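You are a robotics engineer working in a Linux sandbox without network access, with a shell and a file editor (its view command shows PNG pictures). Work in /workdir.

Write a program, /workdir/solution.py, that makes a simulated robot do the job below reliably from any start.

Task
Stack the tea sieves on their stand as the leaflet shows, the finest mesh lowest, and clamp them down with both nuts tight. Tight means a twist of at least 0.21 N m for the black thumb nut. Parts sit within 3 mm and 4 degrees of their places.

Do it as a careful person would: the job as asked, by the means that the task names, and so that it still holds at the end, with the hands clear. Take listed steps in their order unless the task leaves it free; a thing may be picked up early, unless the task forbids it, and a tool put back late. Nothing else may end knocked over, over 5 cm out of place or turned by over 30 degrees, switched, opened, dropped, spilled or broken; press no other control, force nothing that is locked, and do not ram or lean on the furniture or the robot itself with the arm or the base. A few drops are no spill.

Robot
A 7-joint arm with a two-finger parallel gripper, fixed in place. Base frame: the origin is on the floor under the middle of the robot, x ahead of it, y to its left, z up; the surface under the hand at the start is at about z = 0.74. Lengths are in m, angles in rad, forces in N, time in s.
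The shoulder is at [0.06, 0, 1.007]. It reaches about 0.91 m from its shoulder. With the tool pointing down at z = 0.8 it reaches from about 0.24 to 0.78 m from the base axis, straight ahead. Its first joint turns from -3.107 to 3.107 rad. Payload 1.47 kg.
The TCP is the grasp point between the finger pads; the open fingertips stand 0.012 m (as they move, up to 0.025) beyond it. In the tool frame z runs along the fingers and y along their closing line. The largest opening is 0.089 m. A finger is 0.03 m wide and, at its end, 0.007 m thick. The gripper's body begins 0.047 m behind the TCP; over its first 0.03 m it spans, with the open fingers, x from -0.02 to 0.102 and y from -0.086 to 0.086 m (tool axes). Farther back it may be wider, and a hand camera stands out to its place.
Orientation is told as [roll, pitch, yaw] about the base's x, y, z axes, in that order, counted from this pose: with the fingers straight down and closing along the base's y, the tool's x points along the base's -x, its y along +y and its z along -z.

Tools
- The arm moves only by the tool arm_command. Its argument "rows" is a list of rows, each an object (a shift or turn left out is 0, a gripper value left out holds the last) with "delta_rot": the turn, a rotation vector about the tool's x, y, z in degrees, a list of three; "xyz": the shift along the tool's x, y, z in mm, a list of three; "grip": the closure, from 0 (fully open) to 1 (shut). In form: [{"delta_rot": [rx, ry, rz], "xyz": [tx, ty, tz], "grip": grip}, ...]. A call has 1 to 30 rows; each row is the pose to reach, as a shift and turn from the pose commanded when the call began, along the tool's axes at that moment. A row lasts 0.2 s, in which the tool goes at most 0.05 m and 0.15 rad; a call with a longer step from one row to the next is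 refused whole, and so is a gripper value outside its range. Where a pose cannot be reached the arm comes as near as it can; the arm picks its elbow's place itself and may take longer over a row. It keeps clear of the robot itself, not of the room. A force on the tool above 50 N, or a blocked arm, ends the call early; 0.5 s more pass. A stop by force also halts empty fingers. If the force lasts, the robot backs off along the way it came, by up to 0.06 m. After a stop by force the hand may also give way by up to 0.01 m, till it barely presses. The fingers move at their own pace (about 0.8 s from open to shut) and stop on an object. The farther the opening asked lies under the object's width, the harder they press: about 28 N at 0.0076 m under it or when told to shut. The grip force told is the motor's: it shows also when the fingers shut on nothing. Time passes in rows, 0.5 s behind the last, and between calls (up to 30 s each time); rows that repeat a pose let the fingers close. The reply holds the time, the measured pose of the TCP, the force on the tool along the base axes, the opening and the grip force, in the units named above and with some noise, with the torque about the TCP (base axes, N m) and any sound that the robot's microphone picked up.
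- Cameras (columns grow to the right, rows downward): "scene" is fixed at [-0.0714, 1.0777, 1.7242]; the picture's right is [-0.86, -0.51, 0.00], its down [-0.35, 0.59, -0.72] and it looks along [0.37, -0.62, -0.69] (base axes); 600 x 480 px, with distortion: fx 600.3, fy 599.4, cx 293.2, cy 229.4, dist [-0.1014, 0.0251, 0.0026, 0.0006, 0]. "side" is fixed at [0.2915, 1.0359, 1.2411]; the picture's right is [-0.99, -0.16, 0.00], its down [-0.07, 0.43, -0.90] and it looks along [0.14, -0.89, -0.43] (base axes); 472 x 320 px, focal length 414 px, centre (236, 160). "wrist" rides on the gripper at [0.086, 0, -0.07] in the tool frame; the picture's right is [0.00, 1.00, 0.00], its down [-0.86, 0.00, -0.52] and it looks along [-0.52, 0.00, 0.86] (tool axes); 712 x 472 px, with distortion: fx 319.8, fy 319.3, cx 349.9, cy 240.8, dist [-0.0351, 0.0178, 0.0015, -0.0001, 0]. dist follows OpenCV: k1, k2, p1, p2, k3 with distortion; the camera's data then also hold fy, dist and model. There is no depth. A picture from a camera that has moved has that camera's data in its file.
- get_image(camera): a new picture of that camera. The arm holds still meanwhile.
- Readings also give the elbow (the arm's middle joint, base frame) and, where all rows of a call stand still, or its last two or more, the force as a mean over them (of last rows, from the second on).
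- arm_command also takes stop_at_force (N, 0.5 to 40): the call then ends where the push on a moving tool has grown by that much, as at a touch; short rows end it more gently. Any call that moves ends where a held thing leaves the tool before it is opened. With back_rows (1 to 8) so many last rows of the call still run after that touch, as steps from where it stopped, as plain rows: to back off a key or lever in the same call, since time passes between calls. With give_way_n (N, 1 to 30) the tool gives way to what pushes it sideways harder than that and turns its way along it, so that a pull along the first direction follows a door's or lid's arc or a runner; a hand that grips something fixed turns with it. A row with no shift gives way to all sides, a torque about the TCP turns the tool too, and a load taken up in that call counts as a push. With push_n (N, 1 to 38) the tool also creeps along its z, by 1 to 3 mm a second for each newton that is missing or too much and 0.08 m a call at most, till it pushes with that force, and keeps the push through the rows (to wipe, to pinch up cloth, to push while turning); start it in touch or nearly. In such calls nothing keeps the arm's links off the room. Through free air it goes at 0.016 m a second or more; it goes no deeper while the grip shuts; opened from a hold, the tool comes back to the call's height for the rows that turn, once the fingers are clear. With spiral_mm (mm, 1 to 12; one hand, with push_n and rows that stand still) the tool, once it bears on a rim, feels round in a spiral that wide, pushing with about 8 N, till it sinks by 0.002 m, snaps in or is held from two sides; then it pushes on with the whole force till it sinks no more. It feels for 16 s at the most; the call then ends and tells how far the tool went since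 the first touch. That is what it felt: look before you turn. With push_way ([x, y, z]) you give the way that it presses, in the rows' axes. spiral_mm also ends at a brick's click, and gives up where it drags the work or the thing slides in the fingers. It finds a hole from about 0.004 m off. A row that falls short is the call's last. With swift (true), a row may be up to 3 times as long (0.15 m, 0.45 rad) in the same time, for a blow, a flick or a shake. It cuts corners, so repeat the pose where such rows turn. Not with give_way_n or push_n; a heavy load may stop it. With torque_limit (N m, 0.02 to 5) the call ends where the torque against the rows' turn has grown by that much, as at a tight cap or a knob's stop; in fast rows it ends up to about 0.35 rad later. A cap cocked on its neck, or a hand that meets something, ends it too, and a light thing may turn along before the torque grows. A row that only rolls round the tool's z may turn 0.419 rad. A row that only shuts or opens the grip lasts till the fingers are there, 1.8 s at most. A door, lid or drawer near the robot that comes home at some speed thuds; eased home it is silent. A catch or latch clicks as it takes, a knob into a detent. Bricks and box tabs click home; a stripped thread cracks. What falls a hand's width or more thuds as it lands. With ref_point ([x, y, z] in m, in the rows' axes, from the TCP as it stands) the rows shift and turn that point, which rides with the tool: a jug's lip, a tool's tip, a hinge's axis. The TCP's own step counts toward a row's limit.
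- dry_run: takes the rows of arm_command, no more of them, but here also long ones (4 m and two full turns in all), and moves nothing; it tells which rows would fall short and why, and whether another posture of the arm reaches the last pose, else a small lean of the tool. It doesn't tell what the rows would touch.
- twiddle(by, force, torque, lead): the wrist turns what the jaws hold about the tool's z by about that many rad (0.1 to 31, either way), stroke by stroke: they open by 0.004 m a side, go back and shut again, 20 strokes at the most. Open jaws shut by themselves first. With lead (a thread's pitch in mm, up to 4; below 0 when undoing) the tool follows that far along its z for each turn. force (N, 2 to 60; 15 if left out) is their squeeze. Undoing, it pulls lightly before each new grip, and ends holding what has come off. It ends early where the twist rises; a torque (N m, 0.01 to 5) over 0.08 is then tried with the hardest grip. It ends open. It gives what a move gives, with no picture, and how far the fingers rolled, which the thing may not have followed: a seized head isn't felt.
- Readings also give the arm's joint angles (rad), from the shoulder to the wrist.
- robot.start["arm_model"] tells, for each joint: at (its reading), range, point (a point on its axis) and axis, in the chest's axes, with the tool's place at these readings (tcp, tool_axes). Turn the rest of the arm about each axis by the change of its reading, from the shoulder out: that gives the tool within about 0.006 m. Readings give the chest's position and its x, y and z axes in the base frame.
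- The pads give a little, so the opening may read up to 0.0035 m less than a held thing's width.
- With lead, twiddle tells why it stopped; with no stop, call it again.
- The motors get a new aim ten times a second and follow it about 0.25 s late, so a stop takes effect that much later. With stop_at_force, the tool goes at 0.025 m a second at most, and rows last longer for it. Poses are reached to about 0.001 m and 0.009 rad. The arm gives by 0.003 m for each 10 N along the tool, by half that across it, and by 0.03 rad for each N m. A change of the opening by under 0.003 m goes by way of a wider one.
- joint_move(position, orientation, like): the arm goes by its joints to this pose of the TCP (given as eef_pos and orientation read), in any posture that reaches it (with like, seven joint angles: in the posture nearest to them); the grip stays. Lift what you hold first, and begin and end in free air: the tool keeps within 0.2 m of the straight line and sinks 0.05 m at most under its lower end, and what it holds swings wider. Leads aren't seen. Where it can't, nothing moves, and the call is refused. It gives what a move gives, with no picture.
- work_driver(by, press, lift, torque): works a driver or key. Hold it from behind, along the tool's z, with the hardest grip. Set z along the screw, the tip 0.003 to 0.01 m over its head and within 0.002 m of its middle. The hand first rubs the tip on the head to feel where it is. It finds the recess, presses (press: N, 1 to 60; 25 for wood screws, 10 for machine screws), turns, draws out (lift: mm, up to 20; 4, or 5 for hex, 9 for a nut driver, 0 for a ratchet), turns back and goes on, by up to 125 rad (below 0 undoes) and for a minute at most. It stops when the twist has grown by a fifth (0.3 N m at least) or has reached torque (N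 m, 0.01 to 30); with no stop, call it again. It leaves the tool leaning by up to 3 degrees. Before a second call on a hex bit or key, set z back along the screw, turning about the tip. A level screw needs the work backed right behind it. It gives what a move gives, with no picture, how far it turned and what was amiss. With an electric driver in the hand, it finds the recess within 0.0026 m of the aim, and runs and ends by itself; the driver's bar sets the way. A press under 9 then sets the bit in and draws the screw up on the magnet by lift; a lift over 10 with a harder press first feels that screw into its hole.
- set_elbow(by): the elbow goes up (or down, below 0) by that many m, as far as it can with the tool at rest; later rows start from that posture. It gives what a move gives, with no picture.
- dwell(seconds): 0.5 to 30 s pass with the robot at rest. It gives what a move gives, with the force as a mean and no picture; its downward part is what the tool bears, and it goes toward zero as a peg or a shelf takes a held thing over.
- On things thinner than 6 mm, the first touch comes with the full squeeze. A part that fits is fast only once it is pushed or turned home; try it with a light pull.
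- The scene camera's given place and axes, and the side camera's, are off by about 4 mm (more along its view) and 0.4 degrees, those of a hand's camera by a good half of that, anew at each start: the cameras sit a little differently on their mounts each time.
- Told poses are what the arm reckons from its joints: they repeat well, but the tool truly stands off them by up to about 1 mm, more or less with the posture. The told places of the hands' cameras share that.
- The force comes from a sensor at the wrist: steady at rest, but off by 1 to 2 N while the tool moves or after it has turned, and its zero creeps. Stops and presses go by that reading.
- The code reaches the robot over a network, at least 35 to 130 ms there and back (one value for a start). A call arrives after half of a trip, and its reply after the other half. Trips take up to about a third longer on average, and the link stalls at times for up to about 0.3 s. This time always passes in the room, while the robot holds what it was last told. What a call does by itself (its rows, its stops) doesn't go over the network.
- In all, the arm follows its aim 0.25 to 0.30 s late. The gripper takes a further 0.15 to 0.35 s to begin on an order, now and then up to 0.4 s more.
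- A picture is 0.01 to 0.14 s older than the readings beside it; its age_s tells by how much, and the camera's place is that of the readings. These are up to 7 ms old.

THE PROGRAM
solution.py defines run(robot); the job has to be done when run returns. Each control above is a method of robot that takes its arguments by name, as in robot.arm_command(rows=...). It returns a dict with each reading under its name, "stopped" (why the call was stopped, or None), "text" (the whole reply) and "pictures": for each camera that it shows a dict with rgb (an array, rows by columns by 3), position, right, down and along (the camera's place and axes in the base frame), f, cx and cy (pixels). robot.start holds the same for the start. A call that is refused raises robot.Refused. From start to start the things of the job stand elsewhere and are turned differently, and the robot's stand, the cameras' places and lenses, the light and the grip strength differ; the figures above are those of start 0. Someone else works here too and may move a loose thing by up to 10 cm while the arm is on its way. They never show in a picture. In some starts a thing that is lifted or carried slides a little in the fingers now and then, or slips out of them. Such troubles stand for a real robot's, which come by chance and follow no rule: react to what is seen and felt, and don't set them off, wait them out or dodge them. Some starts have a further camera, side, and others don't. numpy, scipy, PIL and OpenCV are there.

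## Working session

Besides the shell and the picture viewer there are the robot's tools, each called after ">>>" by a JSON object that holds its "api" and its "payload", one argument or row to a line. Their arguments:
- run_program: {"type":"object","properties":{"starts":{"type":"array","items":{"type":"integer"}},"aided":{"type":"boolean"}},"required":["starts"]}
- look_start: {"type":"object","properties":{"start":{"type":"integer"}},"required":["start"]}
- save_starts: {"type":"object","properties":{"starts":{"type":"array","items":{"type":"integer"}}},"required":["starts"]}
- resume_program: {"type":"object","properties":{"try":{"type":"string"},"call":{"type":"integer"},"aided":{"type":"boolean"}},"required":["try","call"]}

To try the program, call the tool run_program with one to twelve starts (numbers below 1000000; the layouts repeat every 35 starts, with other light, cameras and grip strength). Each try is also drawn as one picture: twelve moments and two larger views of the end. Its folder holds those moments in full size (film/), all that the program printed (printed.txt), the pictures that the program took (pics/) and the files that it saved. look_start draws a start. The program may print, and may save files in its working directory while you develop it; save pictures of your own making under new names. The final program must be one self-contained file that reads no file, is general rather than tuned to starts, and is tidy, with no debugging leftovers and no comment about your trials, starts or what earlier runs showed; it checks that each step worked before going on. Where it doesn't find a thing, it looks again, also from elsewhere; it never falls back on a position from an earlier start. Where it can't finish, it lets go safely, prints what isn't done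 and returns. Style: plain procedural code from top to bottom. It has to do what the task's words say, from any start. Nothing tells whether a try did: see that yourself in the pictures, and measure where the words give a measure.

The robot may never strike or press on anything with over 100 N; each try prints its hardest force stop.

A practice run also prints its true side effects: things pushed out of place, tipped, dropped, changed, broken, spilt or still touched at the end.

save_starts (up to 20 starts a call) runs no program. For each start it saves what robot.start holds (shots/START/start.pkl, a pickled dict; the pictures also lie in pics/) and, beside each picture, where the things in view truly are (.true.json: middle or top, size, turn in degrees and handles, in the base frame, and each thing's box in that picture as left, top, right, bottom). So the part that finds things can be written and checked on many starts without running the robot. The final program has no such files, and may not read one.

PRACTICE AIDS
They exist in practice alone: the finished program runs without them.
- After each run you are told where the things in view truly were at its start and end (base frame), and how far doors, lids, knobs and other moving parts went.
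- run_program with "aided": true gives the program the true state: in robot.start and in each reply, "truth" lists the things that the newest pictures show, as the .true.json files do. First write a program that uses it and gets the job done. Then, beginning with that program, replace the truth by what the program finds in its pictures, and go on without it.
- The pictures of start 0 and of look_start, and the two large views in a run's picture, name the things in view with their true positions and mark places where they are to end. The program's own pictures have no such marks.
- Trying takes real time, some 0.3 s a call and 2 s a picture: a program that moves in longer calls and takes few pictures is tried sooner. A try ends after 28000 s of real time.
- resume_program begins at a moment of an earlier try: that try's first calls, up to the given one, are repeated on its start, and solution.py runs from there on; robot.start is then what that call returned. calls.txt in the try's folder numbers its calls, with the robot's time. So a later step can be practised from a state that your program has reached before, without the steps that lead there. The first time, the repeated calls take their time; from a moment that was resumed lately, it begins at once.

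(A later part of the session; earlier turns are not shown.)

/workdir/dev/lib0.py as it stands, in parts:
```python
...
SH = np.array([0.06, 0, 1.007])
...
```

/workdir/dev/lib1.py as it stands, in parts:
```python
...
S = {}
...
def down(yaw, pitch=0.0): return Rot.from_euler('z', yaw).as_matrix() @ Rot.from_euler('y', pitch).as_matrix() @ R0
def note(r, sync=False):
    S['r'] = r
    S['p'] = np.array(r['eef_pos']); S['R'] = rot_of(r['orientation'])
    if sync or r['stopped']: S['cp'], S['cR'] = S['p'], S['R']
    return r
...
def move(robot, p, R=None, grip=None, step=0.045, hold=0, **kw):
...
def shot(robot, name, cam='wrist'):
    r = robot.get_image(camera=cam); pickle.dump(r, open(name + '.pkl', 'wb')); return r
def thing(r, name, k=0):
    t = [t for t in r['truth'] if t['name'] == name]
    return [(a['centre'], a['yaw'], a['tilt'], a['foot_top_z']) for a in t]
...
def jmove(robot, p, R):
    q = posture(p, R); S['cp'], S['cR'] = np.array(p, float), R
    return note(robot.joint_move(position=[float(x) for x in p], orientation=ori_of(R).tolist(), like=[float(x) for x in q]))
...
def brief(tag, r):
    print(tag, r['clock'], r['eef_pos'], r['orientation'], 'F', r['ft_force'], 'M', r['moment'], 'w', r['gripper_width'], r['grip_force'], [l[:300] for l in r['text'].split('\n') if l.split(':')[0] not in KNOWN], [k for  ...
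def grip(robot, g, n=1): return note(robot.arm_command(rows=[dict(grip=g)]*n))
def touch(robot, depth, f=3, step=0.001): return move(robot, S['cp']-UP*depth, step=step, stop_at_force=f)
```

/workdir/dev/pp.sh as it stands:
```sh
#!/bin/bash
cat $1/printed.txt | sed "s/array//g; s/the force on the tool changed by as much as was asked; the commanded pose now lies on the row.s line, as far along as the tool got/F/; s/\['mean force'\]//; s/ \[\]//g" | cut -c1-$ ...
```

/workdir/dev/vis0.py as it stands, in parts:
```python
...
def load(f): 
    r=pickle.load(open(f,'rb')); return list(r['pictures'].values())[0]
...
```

View /workdir/view/a.png

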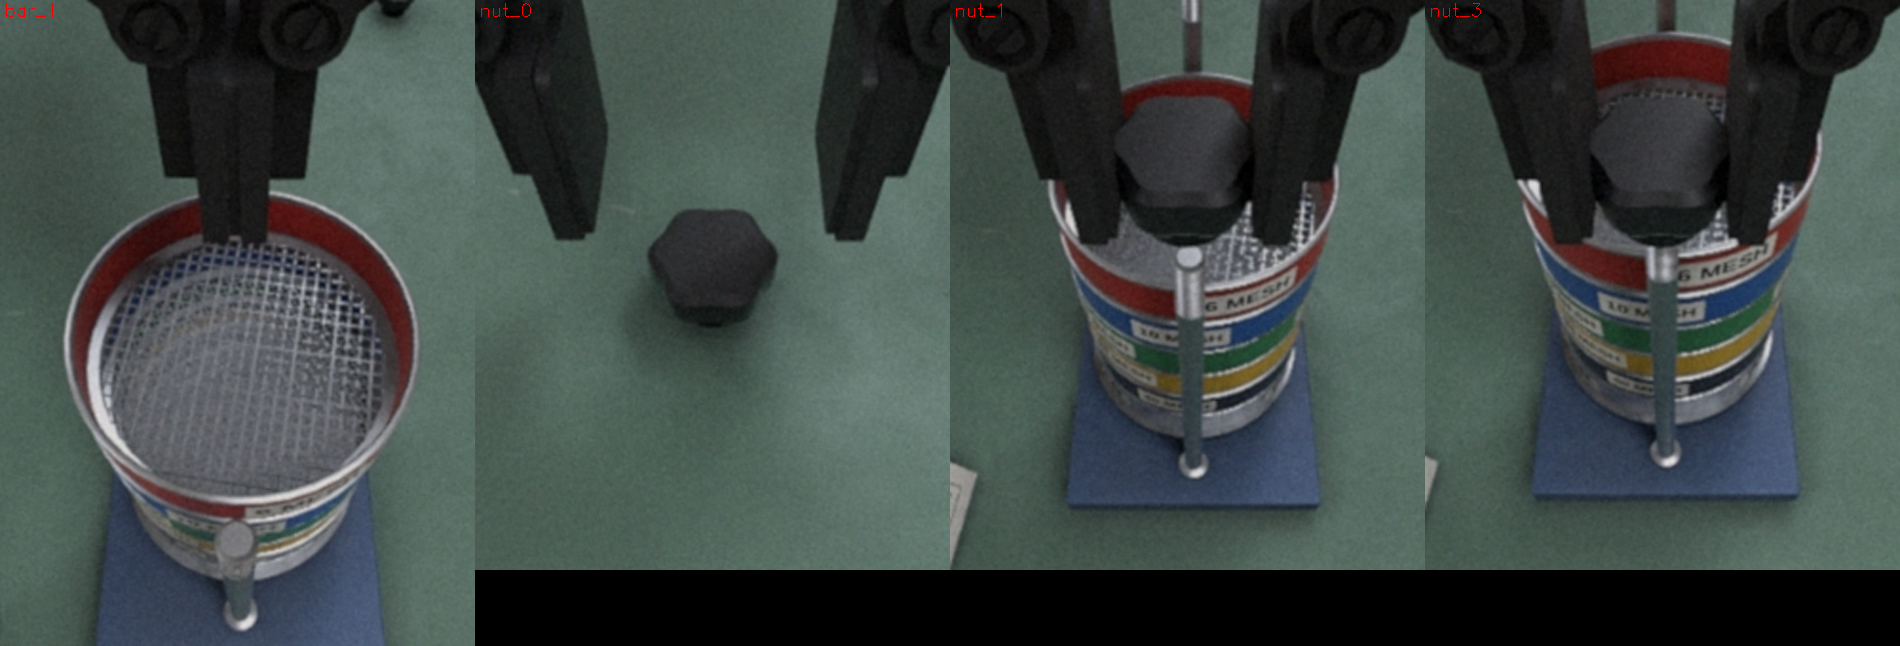

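```bash
cd /workdir; P=runs/011_start0; python3 -c "
import pickle,glob,os
for f in sorted(glob.glob('$P/*.pkl'),key=os.path.getmtime):
    r=pickle.load(open(f,'rb')); print(f[16:],[t['centre'][:2] for t in r['truth'] if t['name']=='clamp bar'],end='; ')
"; grep -n joint_move $P/calls.txt | tr '\n' ' '
cat > dev/e8.py <<'EOF'
def fetch(robot, name, c, dyaw, zg, g, lift):
    R = down(np.radians(-91.4))
    while True:
        grip(robot, g)
        jmove(robot, np.array([c[0]-0.0,c[1],1.02]), R)
        ts = [t for t in thing(shot(robot,'x'), name) if t[0][2] < 0.8]
        t = min(ts, key=lambda t: np.hypot(t[0][0]-c[0], t[0][1]-c[1])); c = t[0]; print('at', t)
        if dyaw: R = down(np.radians(-90 + (t[1]+dyaw[0]+90+dyaw[1]/2) % dyaw[1] - dyaw[1]/2))
        P = np.array([c[0],c[1],zg])
        move(robot, [c[0],c[1],1.02], R); move(robot, P+UP*0.035, hold=1)
        t2 = min(thing(shot(robot,'x'), name), key=lambda t: np.hypot(t[0][0]-c[0], t[0][1]-c[1]))
        if np.hypot(t2[0][0]-c[0], t2[0][1]-c[1]) > 0.002: move(robot, P+UP*0.24); continue
        move(robot, P, step=0.02); brief('grip', grip(robot, 1))
        brief('lift', move(robot, P+UP*lift, step=0.02))
        if S['r']['gripper_width'] > 0.003 and not S['r']['stopped']: return
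        move(robot, P+UP*0.24)
def run(robot):
    note(robot.start, True)
    st = np.array([0.4868, 0.1106, 0]); R = down(np.radians(-91.44))
    fetch(robot, 'sieve lid', [0.347,0.336], None, 0.7755, 0.55, 0.2)
    move(robot, st+UP*0.976, R, step=0.03); move(robot, st+UP*0.937, step=0.02)
    brief('t', touch(robot, 0.022, 5)); grip(robot, 0.55)
    move(robot, st+UP*1.0); print(thing(shot(robot,'lid'), 'sieve lid'))
    fetch(robot, 'clamp bar', [0.3,0.14], (0,180), 0.777, 0.55, 0.2)
    move(robot, st+UP*0.977, R, step=0.03, hold=1); r = shot(robot, 'bar_1'); print(thing(r,'clamp bar'))
    move(robot, st+UP*0.955, R, step=0.01, hold=1); r = shot(robot, 'bar_2'); print(thing(r,'clamp bar'))
    brief('t', touch(robot, 0.03, 5)); r = shot(robot, 'bar_3'); print(thing(r,'clamp bar'))
    grip(robot, 0.5); move(robot, S['cp']+UP*0.07, hold=1); r = shot(robot, 'bar_4'); print(thing(r,'clamp bar'))
    fetch(robot, 'black thumb nut', [0.438, -0.227], (30,60), 0.772, 0.5, 0.21)
    Q = st + R[:,0]*0.066
    move(robot, Q+UP*0.982, R, step=0.03, hold=1); r = shot(robot, 'nut_1'); print(thing(r,'black thumb nut'))
    move(robot, Q+UP*0.971, R, step=0.03, hold=1); r = shot(robot, 'nut_2'); print(thing(r,'black thumb nut'))
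    brief('t', touch(robot, 0.02, 3)); r = shot(robot, 'nut_3'); print(thing(r,'black thumb nut'))
EOF
cat dev/lib1.py dev/e8.py > solution.py
```

```text
greentes_1.pkl [[0.342, 0.099]]; greentes_2.pkl [[0.342, 0.099]]; greentes_4.pkl [[0.342, 0.099]]; greentes_5.pkl [[0.342, 0.099]]; bluetest_1.pkl [[0.342, 0.099]]; bluetest_2.pkl [[0.342, 0.099]]; bluetest_4.pkl [[0.342, 0.099]]; bluetest_5.pkl [[0.342, 0.099]]; redtests_1.pkl [[0.342, 0.099]]; redtests_2.pkl [[0.342, 0.099]]; redtests_4.pkl [[0.342, 0.099]]; redtests_5.pkl [[0.342, 0.099]]; x.pkl [[0.342, 0.099]]; sievelid_1.pkl [[0.342, 0.099]]; sievelid_2.pkl [[0.342, 0.099]]; sievelid_4.pkl [[0.342, 0.099]]; sievelid_5.pkl [[0.342, 0.099]]; bar_1.pkl [[0.299, 0.143]]; bar_2.pkl [[0.299, 0.143]]; bar_3.pkl [[0.299, 0.143]]; bar_4.pkl [[0.299, 0.143]]; nut_h.pkl [[0.299, 0.143]]; nut_0.pkl [[0.299, 0.143]]; nut_g.pkl [[0.299, 0.143]]; nut_1.pkl [[0.299, 0.143]]; nut_2.pkl [[0.299, 0.143]]; nut_3.pkl [[0.299, 0.143]]; 2:2 4.5 s joint_move 22:22 30.9 s joint_move 42:42 54.0 s joint_move 62:62 77.9 s joint_move 88:88 110.7 s joint_move 107:107 134.3 s joint_move 126:126 157.4 s joint_move 145:145 184.0 s joint_move 159:159 206.1 s joint_move 
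```

>>> {"api": "resume_program", "payload": {
  "try": "runs/011_start0",
  "call": 144,
  "aided": true
}}

```text
start 0: the program ran to its end; ended at 254 s after 48 calls; force stops 0; side effects: sieves stand is still touched; picture: runs/012_start0/film.png
truly, at the start (base frame, m): sieve stand middle [0.487, 0.111, 0.836], turned -91.0 degrees; sieve pan middle [0.567, -0.23, 0.754], turned 120.0 degrees; black test sieve middle [0.343, 0.286, 0.754], turned 168.0 degrees; yellow test sieve middle [0.324, -0.092, 0.754], turned -99.0 degrees; green test sieve middle [0.494, 0.476, 0.754], turned 14.0 degrees; blue test sieve middle [0.525, -0.07, 0.754], turned -68.0 degrees; red test sieve middle [0.484, 0.315, 0.754], turned 82.0 degrees; sieve lid middle [0.318, 0.425, 0.752], turned -83.0 degrees; clamp bar middle [0.342, 0.099, 0.754], turned 101.0 degrees; black thumb nut middle [0.353, -0.273, 0.75], turned 149.0 degrees; black thumb nut middle [0.438, -0.227, 0.75], turned -12.0 degrees; sieve leaflet middle [0.722, 0.372, 0.873], turned -98.0 degrees
truly, at the end (base frame, m): sieve stand middle [0.498, 0.111, 0.836], turned -85.0 degrees; sieve pan middle [0.498, 0.111, 0.77], turned 131.0 degrees; black test sieve middle [0.498, 0.11, 0.792], turned -174.0 degrees; yellow test sieve middle [0.499, 0.108, 0.814], turned -84.0 degrees; green test sieve middle [0.406, 0.483, 0.754], turned 11.0 degrees; blue test sieve middle [0.497, 0.11, 0.838], turned -52.0 degrees; red test sieve middle [0.498, 0.108, 0.86], turned 97.0 degrees; sieve lid middle [0.493, 0.107, 0.884], turned -82.0 degrees; clamp bar middle [0.49, 0.112, 0.899], turned 88.0 degrees; black thumb nut middle [0.353, -0.273, 0.75], turned 149.0 degrees; black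 thumb nut middle [0.769, 0.043, 0.753], turned 125.0 degrees; sieve leaflet middle [0.722, 0.372, 0.873], turned -98.0 degrees
at ([0.485, -0.012, 0.76], -82.0, 10, [0.739, 0.781])
grip 200.7 [0.488, -0.01, 0.7845] [0.0, 0.024, -1.595] F [-3.8, 1.6, 19.3] M [0.83, 0.32, 0.06] w 0.0196 27.9 ['mean force: [-2.39, 2.11, 17.57]'] ['mean force']
lift 203.3 [0.4847, -0.0119, 0.9756] [-0.002, -0.003, -1.599] F [0.2, 0.1, -1.4] M [0.0, 0.03, 0.0] w 0.0196 28.4 [] []
t 211.2 [0.4874, 0.1106, 0.9156] [-0.002, 0.004, -1.599] F [-0.6, 0.8, 1.5] M [-0.13, 0.02, -0.03] w 0.0196 27.8 [] []
[([0.492, 0.107, 0.884], -83.0, 21, [0.848, 0.92])]
at ([0.342, 0.099, 0.754], 101.0, 0, [0.74, 0.768])
grip 221.6 [0.342, 0.0987, 0.7775] [0.002, 0.0, -1.381] F [-0.4, 0.0, 0.3] M [0.02, -0.04, 0.0] w 0.022 27.9 ['mean force: [-0.27, 0.03, 0.17]'] ['mean force']
lift 224.2 [0.3416, 0.0989, 0.9771] [0.002, -0.002, -1.381] F [0.0, 0.0, -1.2] M [0.0, 0.0, 0.0] w 0.022 28.3 [] []
[([0.487, 0.111, 0.954], 89.0, 0, [0.939, 0.968])]
[([0.487, 0.112, 0.932], 89.0, 0, [0.917, 0.946])]
t 230.0 [0.4873, 0.1114, 0.9517] [0.0, 0.005, -1.593] F [0.2, 0.2, 0.8] M [0.13, -0.05, -0.02] w 0.022 27.8 ["stopped in row 8: the force on the tool changed by as much as was asked; the commanded pose now lies on the row's line, as far along as the tool got"] ['stopped in row 8']
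[([0.488, 0.112, 0.929], 89.0, 0, [0.914, 0.943])]
[([0.49, 0.114, 0.905], 88.0, 12, [0.874, 0.935])]
at ([0.438, -0.227, 0.75], -12.0, 0, [0.74, 0.761])
grip 241.4 [0.4386, -0.2267, 0.7718] [0.002, -0.002, -1.782] F [0.1, 0.2, 0.4] M [-0.04, -0.01, 0.01] w 0.0308 28.0 ['mean force: [-0.03, 0.07, 0.15]'] ['mean force']
lift 244.3 [0.4383, -0.2266, 0.9819] [0.002, -0.002, -1.782] F [0.0, 0.3, -0.4] M [-0.06, -0.01, 0.0] w 0.0308 28.3 [] []
[([0.353, -0.273, 0.75], 149.0, 0, [0.74, 0.761]), ([0.769, 0.043, 0.753], 125.0, 180, [0.743, 0.764])]
[([0.353, -0.273, 0.75], 149.0, 0, [0.74, 0.761]), ([0.769, 0.043, 0.753], 125.0, 180, [0.743, 0.764])]
t 254.0 [0.4898, 0.1728, 0.9573] [0.005, 0.002, -1.597] F [-0.3, -0.1, 0.4] M [0.01, -0.01, 0.0] w 0.0 23.0 ["stopped in row 17: the force on the tool changed by as much as was asked; the commanded pose now lies on the row's line, as far along as the tool got"] ['stopped in row 17']
[([0.353, -0.273, 0.75], 149.0, 0, [0.74, 0.761]), ([0.769, 0.043, 0.753], 125.0, 180, [0.743, 0.764])]
```

```bash
cd /workdir; P=runs/012_start0; dev/pp.sh $P | head -8; tail -3 $P/calls.txt
```

```text
at ([0.485, -0.012, 0.76], -82.0, 10, [0.739, 0.781])
grip 200.7 [0.488, -0.01, 0.7845] [0.0, 0.024, -1.595] F [-3.8, 1.6, 19.3] M [0.83, 0.32, 0.06] w 0.0196 27.9 ['mean force: [-2.39, 2.11, 17.57]'] 
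lift 203.3 [0.4847, -0.0119, 0.9756] [-0.002, -0.003, -1.599] F [0.2, 0.1, -1.4] M [0.0, 0.03, 0.0] w 0.0196 28.4
t 211.2 [0.4874, 0.1106, 0.9156] [-0.002, 0.004, -1.599] F [-0.6, 0.8, 1.5] M [-0.13, 0.02, -0.03] w 0.0196 27.8
[([0.492, 0.107, 0.884], -83.0, 21, [0.848, 0.92])]
at ([0.342, 0.099, 0.754], 101.0, 0, [0.74, 0.768])
grip 221.6 [0.342, 0.0987, 0.7775] [0.002, 0.0, -1.381] F [-0.4, 0.0, 0.3] M [0.02, -0.04, 0.0] w 0.022 27.9 ['mean force: [-0.27, 0.03, 0.17]'] 
lift 224.2 [0.3416, 0.0989, 0.9771] [0.002, -0.002, -1.381] F [0.0, 0.0, -1.2] M [0.0, 0.0, 0.0] w 0.022 28.3
190 249.9 s get_image
191 254.0 s arm_command
192 254.1 s get_image
```

```bash
cd /workdir; sed -n '1,/^def run/p' dev/e8.py | head -n -1 > dev/e9.py; cat >> dev/e9.py <<'EOF'
def run(robot):
    note(robot.start, True)
    st = np.array([0.4868, 0.1106, 0]); R = down(np.radians(-91.44))
    fetch(robot, 'black thumb nut', [0.438, -0.227], (0,60), 0.772, 0.5, 0.04)
    move(robot, [0.42,-0.03,0.812], R, step=0.03)
    Q = st - R[:,0]*0.066
    move(robot, [Q[0], Q[1]-0.0, 0] + np.array([-0.07,0,0.812]), R, step=0.03)
    move(robot, Q + np.array([-0.07,0,0.975]), R, step=0.03)
    move(robot, Q+UP*0.975, R, step=0.03, hold=1); r = shot(robot, 'nut_1'); print(thing(r,'black thumb nut'))
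    brief('t', touch(robot, 0.02, 3)); r = shot(robot, 'nut_3'); print(thing(r,'black thumb nut'))
    brief('sp', note(robot.arm_command(rows=[{}]*3, push_n=8, spiral_mm=3), True)); r = shot(robot, 'nut_4'); print(thing(r,'black thumb nut'))
    brief('turn', note(robot.arm_command(rows=[dict(delta_rot=[0,0,15*(i+1)]) for i in range(8)], push_n=5), True)); r = shot(robot, 'nut_5'); print(thing(r,'black thumb nut'))
    brief('tw', note(robot.twiddle(by=6.28, force=15, torque=0.25, lead=1.25), True)); r = shot(robot, 'nut_6'); print(thing(r,'black thumb nut'))
    brief('tw', note(robot.twiddle(by=6.28, force=15, torque=0.25, lead=1.25), True)); r = shot(robot, 'nut_7'); print(thing(r,'black thumb nut'))
EOF
cat dev/lib1.py dev/e9.py > solution.py
```

```text
(no output)
```

>>> {"api": "run_program", "payload": {
  "starts": [0],
  "aided": true
}}

```text
start 0: the program ran to its end; ended at 100 s after 24 calls; force stops 0; side effects: none; picture: runs/013_start0/film.png
truly, at the start (base frame, m): sieve stand middle [0.487, 0.111, 0.836], turned -91.0 degrees; sieve pan middle [0.567, -0.23, 0.754], turned 120.0 degrees; black test sieve middle [0.343, 0.286, 0.754], turned 168.0 degrees; yellow test sieve middle [0.324, -0.092, 0.754], turned -99.0 degrees; green test sieve middle [0.494, 0.476, 0.754], turned 14.0 degrees; blue test sieve middle [0.525, -0.07, 0.754], turned -68.0 degrees; red test sieve middle [0.484, 0.315, 0.754], turned 82.0 degrees; sieve lid middle [0.318, 0.425, 0.752], turned -83.0 degrees; clamp bar middle [0.342, 0.099, 0.754], turned 101.0 degrees; black thumb nut middle [0.353, -0.273, 0.75], turned 149.0 degrees; black thumb nut middle [0.438, -0.227, 0.75], turned -12.0 degrees; sieve leaflet middle [0.722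, 0.372, 0.873], turned -98.0 degrees
truly, at the end (base frame, m): sieve stand middle [0.491, 0.107, 0.836], turned -94.0 degrees; sieve pan middle [0.567, -0.23, 0.754], turned 120.0 degrees; black test sieve middle [0.343, 0.286, 0.754], turned 168.0 degrees; yellow test sieve middle [0.324, -0.092, 0.754], turned -99.0 degrees; green test sieve middle [0.494, 0.476, 0.754], turned 14.0 degrees; blue test sieve middle [0.525, -0.07, 0.754], turned -68.0 degrees; red test sieve middle [0.484, 0.315, 0.754], turned 82.0 degrees; sieve lid middle [0.318, 0.425, 0.752], turned -83.0 degrees; clamp bar middle [0.342, 0.099, 0.754], turned 101.0 degrees; black thumb nut middle [0.353, -0.273, 0.75], turned 149.0 degrees; black thumb nut middle [0.486, 0.041, 0.939], turned -153.0 degrees; travel set leaflet middle [0.841, -0.105, 0.873], turned 90.0 degrees; sieve leaflet middle [0.722, 0.372, 0.873], turned -98.0 degrees
at ([0.438, -0.227, 0.75], -12.0, 0, [0.74, 0.761])
grip 11.0 [0.4376, -0.2269, 0.7721] [0.003, 0.0, -1.26] F [0.4, 1.1, 0.7] M [-0.16, 0.06, 0.01] w 0.0268 27.9 ['mean force: [0.6, 0.96, 0.6]'] ['mean force']
lift 12.0 [0.4375, -0.2264, 0.8119] [0.003, 0.0, -1.262] F [1.0, 0.7, 0.4] M [-0.11, 0.14, 0.01] w 0.0268 28.3 [] []
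[([0.353, -0.273, 0.75], 149.0, 0, [0.74, 0.761]), ([0.485, 0.045, 0.953], -31.0, 0, [0.942, 0.964])]
t 21.8 [0.4852, 0.045, 0.9638] [0.0, 0.0, -1.595] F [0.3, -0.2, 0.1] M [0.06, 0.08, 0.01] w 0.0268 28.0 ["stopped in row 12: the force on the tool changed by as much as was asked; the commanded pose now lies on the row's line, as far along as the tool got"] ['stopped in row 12']
[([0.353, -0.273, 0.75], 149.0, 0, [0.74, 0.761]), ([0.485, 0.045, 0.942], -31.0, 0, [0.932, 0.953])]
sp 39.1 [0.4855, 0.0415, 0.9633] [0.012, -0.002, -1.651] F [-2.3, 0.1, 9.0] M [-0.09, -0.04, 0.03] w 0.0268 28.4 ['mean force: [0.28, -0.51, 7.23]', 'the tool went since the first touch: [0.0003, -0.0035, -0.0004]'] ['mean force', 'the tool went since the first touch']
[([0.353, -0.273, 0.75], 149.0, 0, [0.74, 0.761]), ([0.486, 0.041, 0.942], -35.0, 0, [0.932, 0.953])]
turn 41.4 [0.4857, 0.0411, 0.9628] [0.004, 0.012, 2.555] F [3.0, -1.1, 3.8] M [-0.39, 0.31, 0.02] w 0.0268 27.8 [] []
[([0.353, -0.273, 0.75], 149.0, 0, [0.74, 0.761]), ([0.486, 0.041, 0.942], -154.0, 0, [0.931, 0.952])]
tw 70.4 [0.4852, 0.0413, 0.9621] [0.0, 0.012, 2.555] F [0.3, 0.5, 0.5] M [-0.08, 0.05, 0.0] w 0.0413 0.0 ['mean force: [0.87, 0.25, -0.36]', 'fingers rolled: 6.283', 'strokes: 4'] ['mean force', 'fingers rolled', 'strokes']
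[([0.353, -0.273, 0.75], 149.0, 0, [0.74, 0.761]), ([0.486, 0.041, 0.94], -154.0, 0, [0.93, 0.951])]
tw 99.6 [0.4854, 0.0409, 0.9611] [-0.007, 0.019, 2.557] F [0.8, 0.4, 0.3] M [-0.05, 0.12, 0.0] w 0.0413 0.2 ['mean force: [0.73, 0.37, 0.29]', 'fingers rolled: 6.283', 'strokes: 4'] ['mean force', 'fingers rolled', 'strokes']
[([0.353, -0.273, 0.75], 149.0, 0, [0.74, 0.761]), ([0.486, 0.041, 0.939], -153.0, 0, [0.929, 0.95])]
```

```bash
cd /workdir; for r in runs/0{05,06,10,13}*; do echo $r $(stat -c %y $r/solution.py | cut -c12-19) $(stat -c %y $r/film.png | cut -c12-19) $(ls $r/pics/*.png | wc -l) pics $(tail -1 $r/calls.txt); done; python3 -c "
import pickle,json,numpy as np,cv2
ims=[]
for i in [7,8,9,12,14,16,18,19,22,28,30,31]:
    s=pickle.load(open(f'shots/{i}/start.pkl','rb'))
    im=cv2.resize(s['pictures']['scene']['rgb'],(480,384),interpolation=cv2.INTER_AREA)[:,:,::-1].copy()
    cv2.putText(im,str(i),(5,25),0,1,(0,0,255),2)
    ims.append(im)
cv2.imwrite('view/a.png',np.vstack([np.hstack(ims[k:k+4]) for k in (0,4,8)]))
"
```

```text
runs/005_start0 21:51:21 00:00:00 21 pics 63 90.3 s arm_command
runs/006_start0 21:56:10 00:00:00 33 pics 128 265.2 s arm_command
runs/010_start0 22:29:13 00:00:00 51 pics 157 199.7 s get_image
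runs/013_start0 23:01:06 00:00:00 11 pics 24 99.7 s get_image
```

View /workdir/view/a.png

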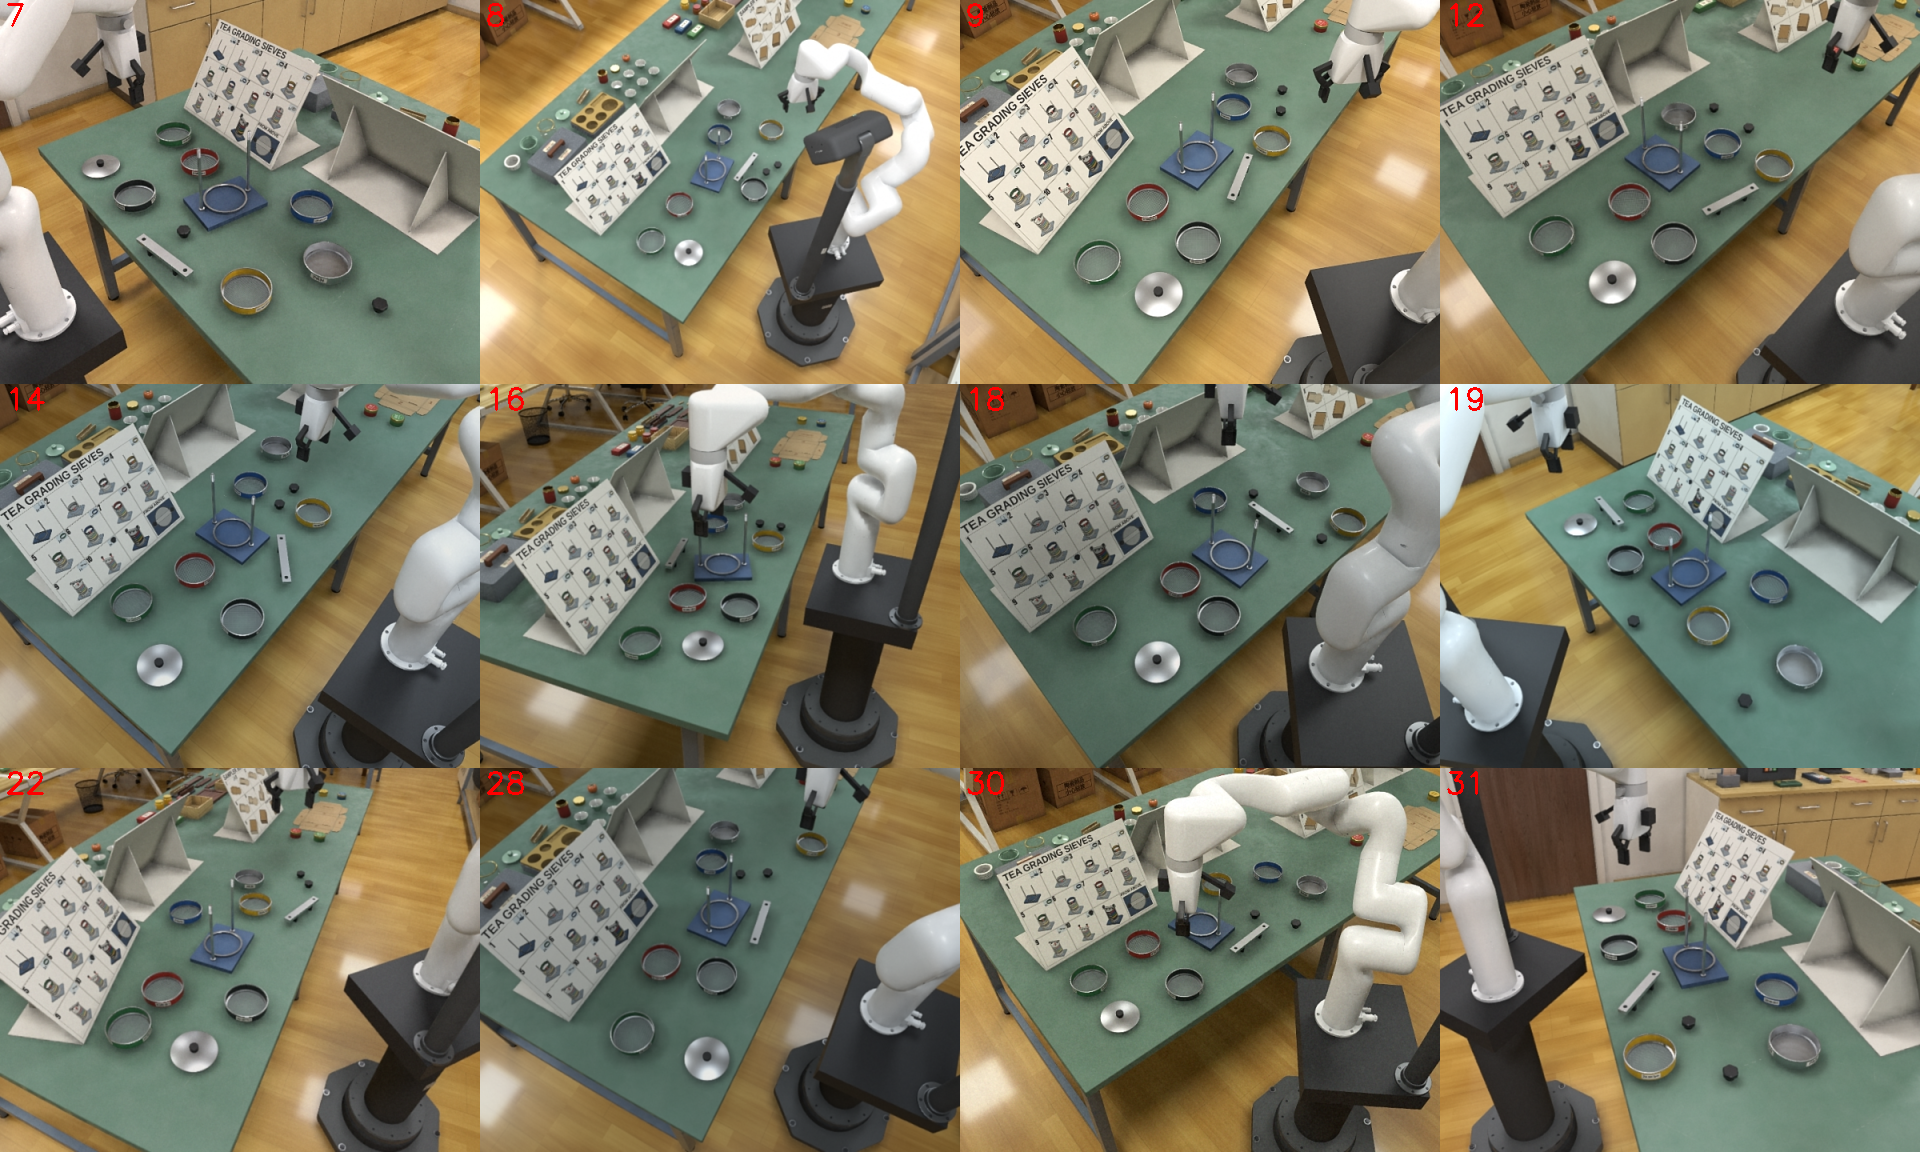

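```bash
cd /workdir; cat > dev/c1.py <<'EOF'
CAM = np.array([0.086, 0, -0.07])
def run(robot):
    note(robot.start, True)
    T = robot.start['truth']
    st = [t for t in T if t['name']=='sieve stand'][0]; c = np.array(st['centre']); c[2] = 0
    az0 = math.atan2(c[1], c[0]-0.06)
    move(robot, [S['cp'][0], S['cp'][1], 1.1], grip=1)
    for k in range(5):
        az = az0 + (k-2)*0.5
        R = down(az - np.pi/2, np.radians(22))
        jmove(robot, np.array([0.06+0.55*np.cos(az), 0.55*np.sin(az), 1.19]) - R@CAM, R)
        shot(robot, f's{k}')
    for k, spin in enumerate([2.2, 0.75, -0.75, -2.2]):
        R = down(az0 + np.pi + spin)
        jmove(robot, c + UP*0.99 - R[:,0]*0.03, R)
        if k == 0: grip(robot, 0)
        shot(robot, f'c{k}')
    grip(robot, 0.6)
    names = ['sieve pan','black test sieve','green test sieve','blue test sieve','sieve lid','clamp bar','black thumb nut']
    for k, n in enumerate(names):
        ts = [t for t in T if t['name']==n]
        if not ts: continue
        p = np.array(ts[0]['centre']); p[2] = 0; u = p - SH*[1,1,0]; r = np.linalg.norm(u); u /= r
        az = math.atan2(u[1], u[0]); R = down(az - np.pi/2)
        if k < 4: p = p - u*0.05; r -= 0.05
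        if r > 0.69: p = p - u*(r-0.69)
        jmove(robot, p + UP*0.99, R)
        if np.linalg.norm(p-c) > 0.2: move(robot, p + UP*0.85, hold=1); shot(robot, f'h{k}'); move(robot, p + UP*0.99)
        else: shot(robot, f'h{k}')
EOF
cat dev/lib1.py dev/c1.py > solution.py
```

```text
(no output)
```

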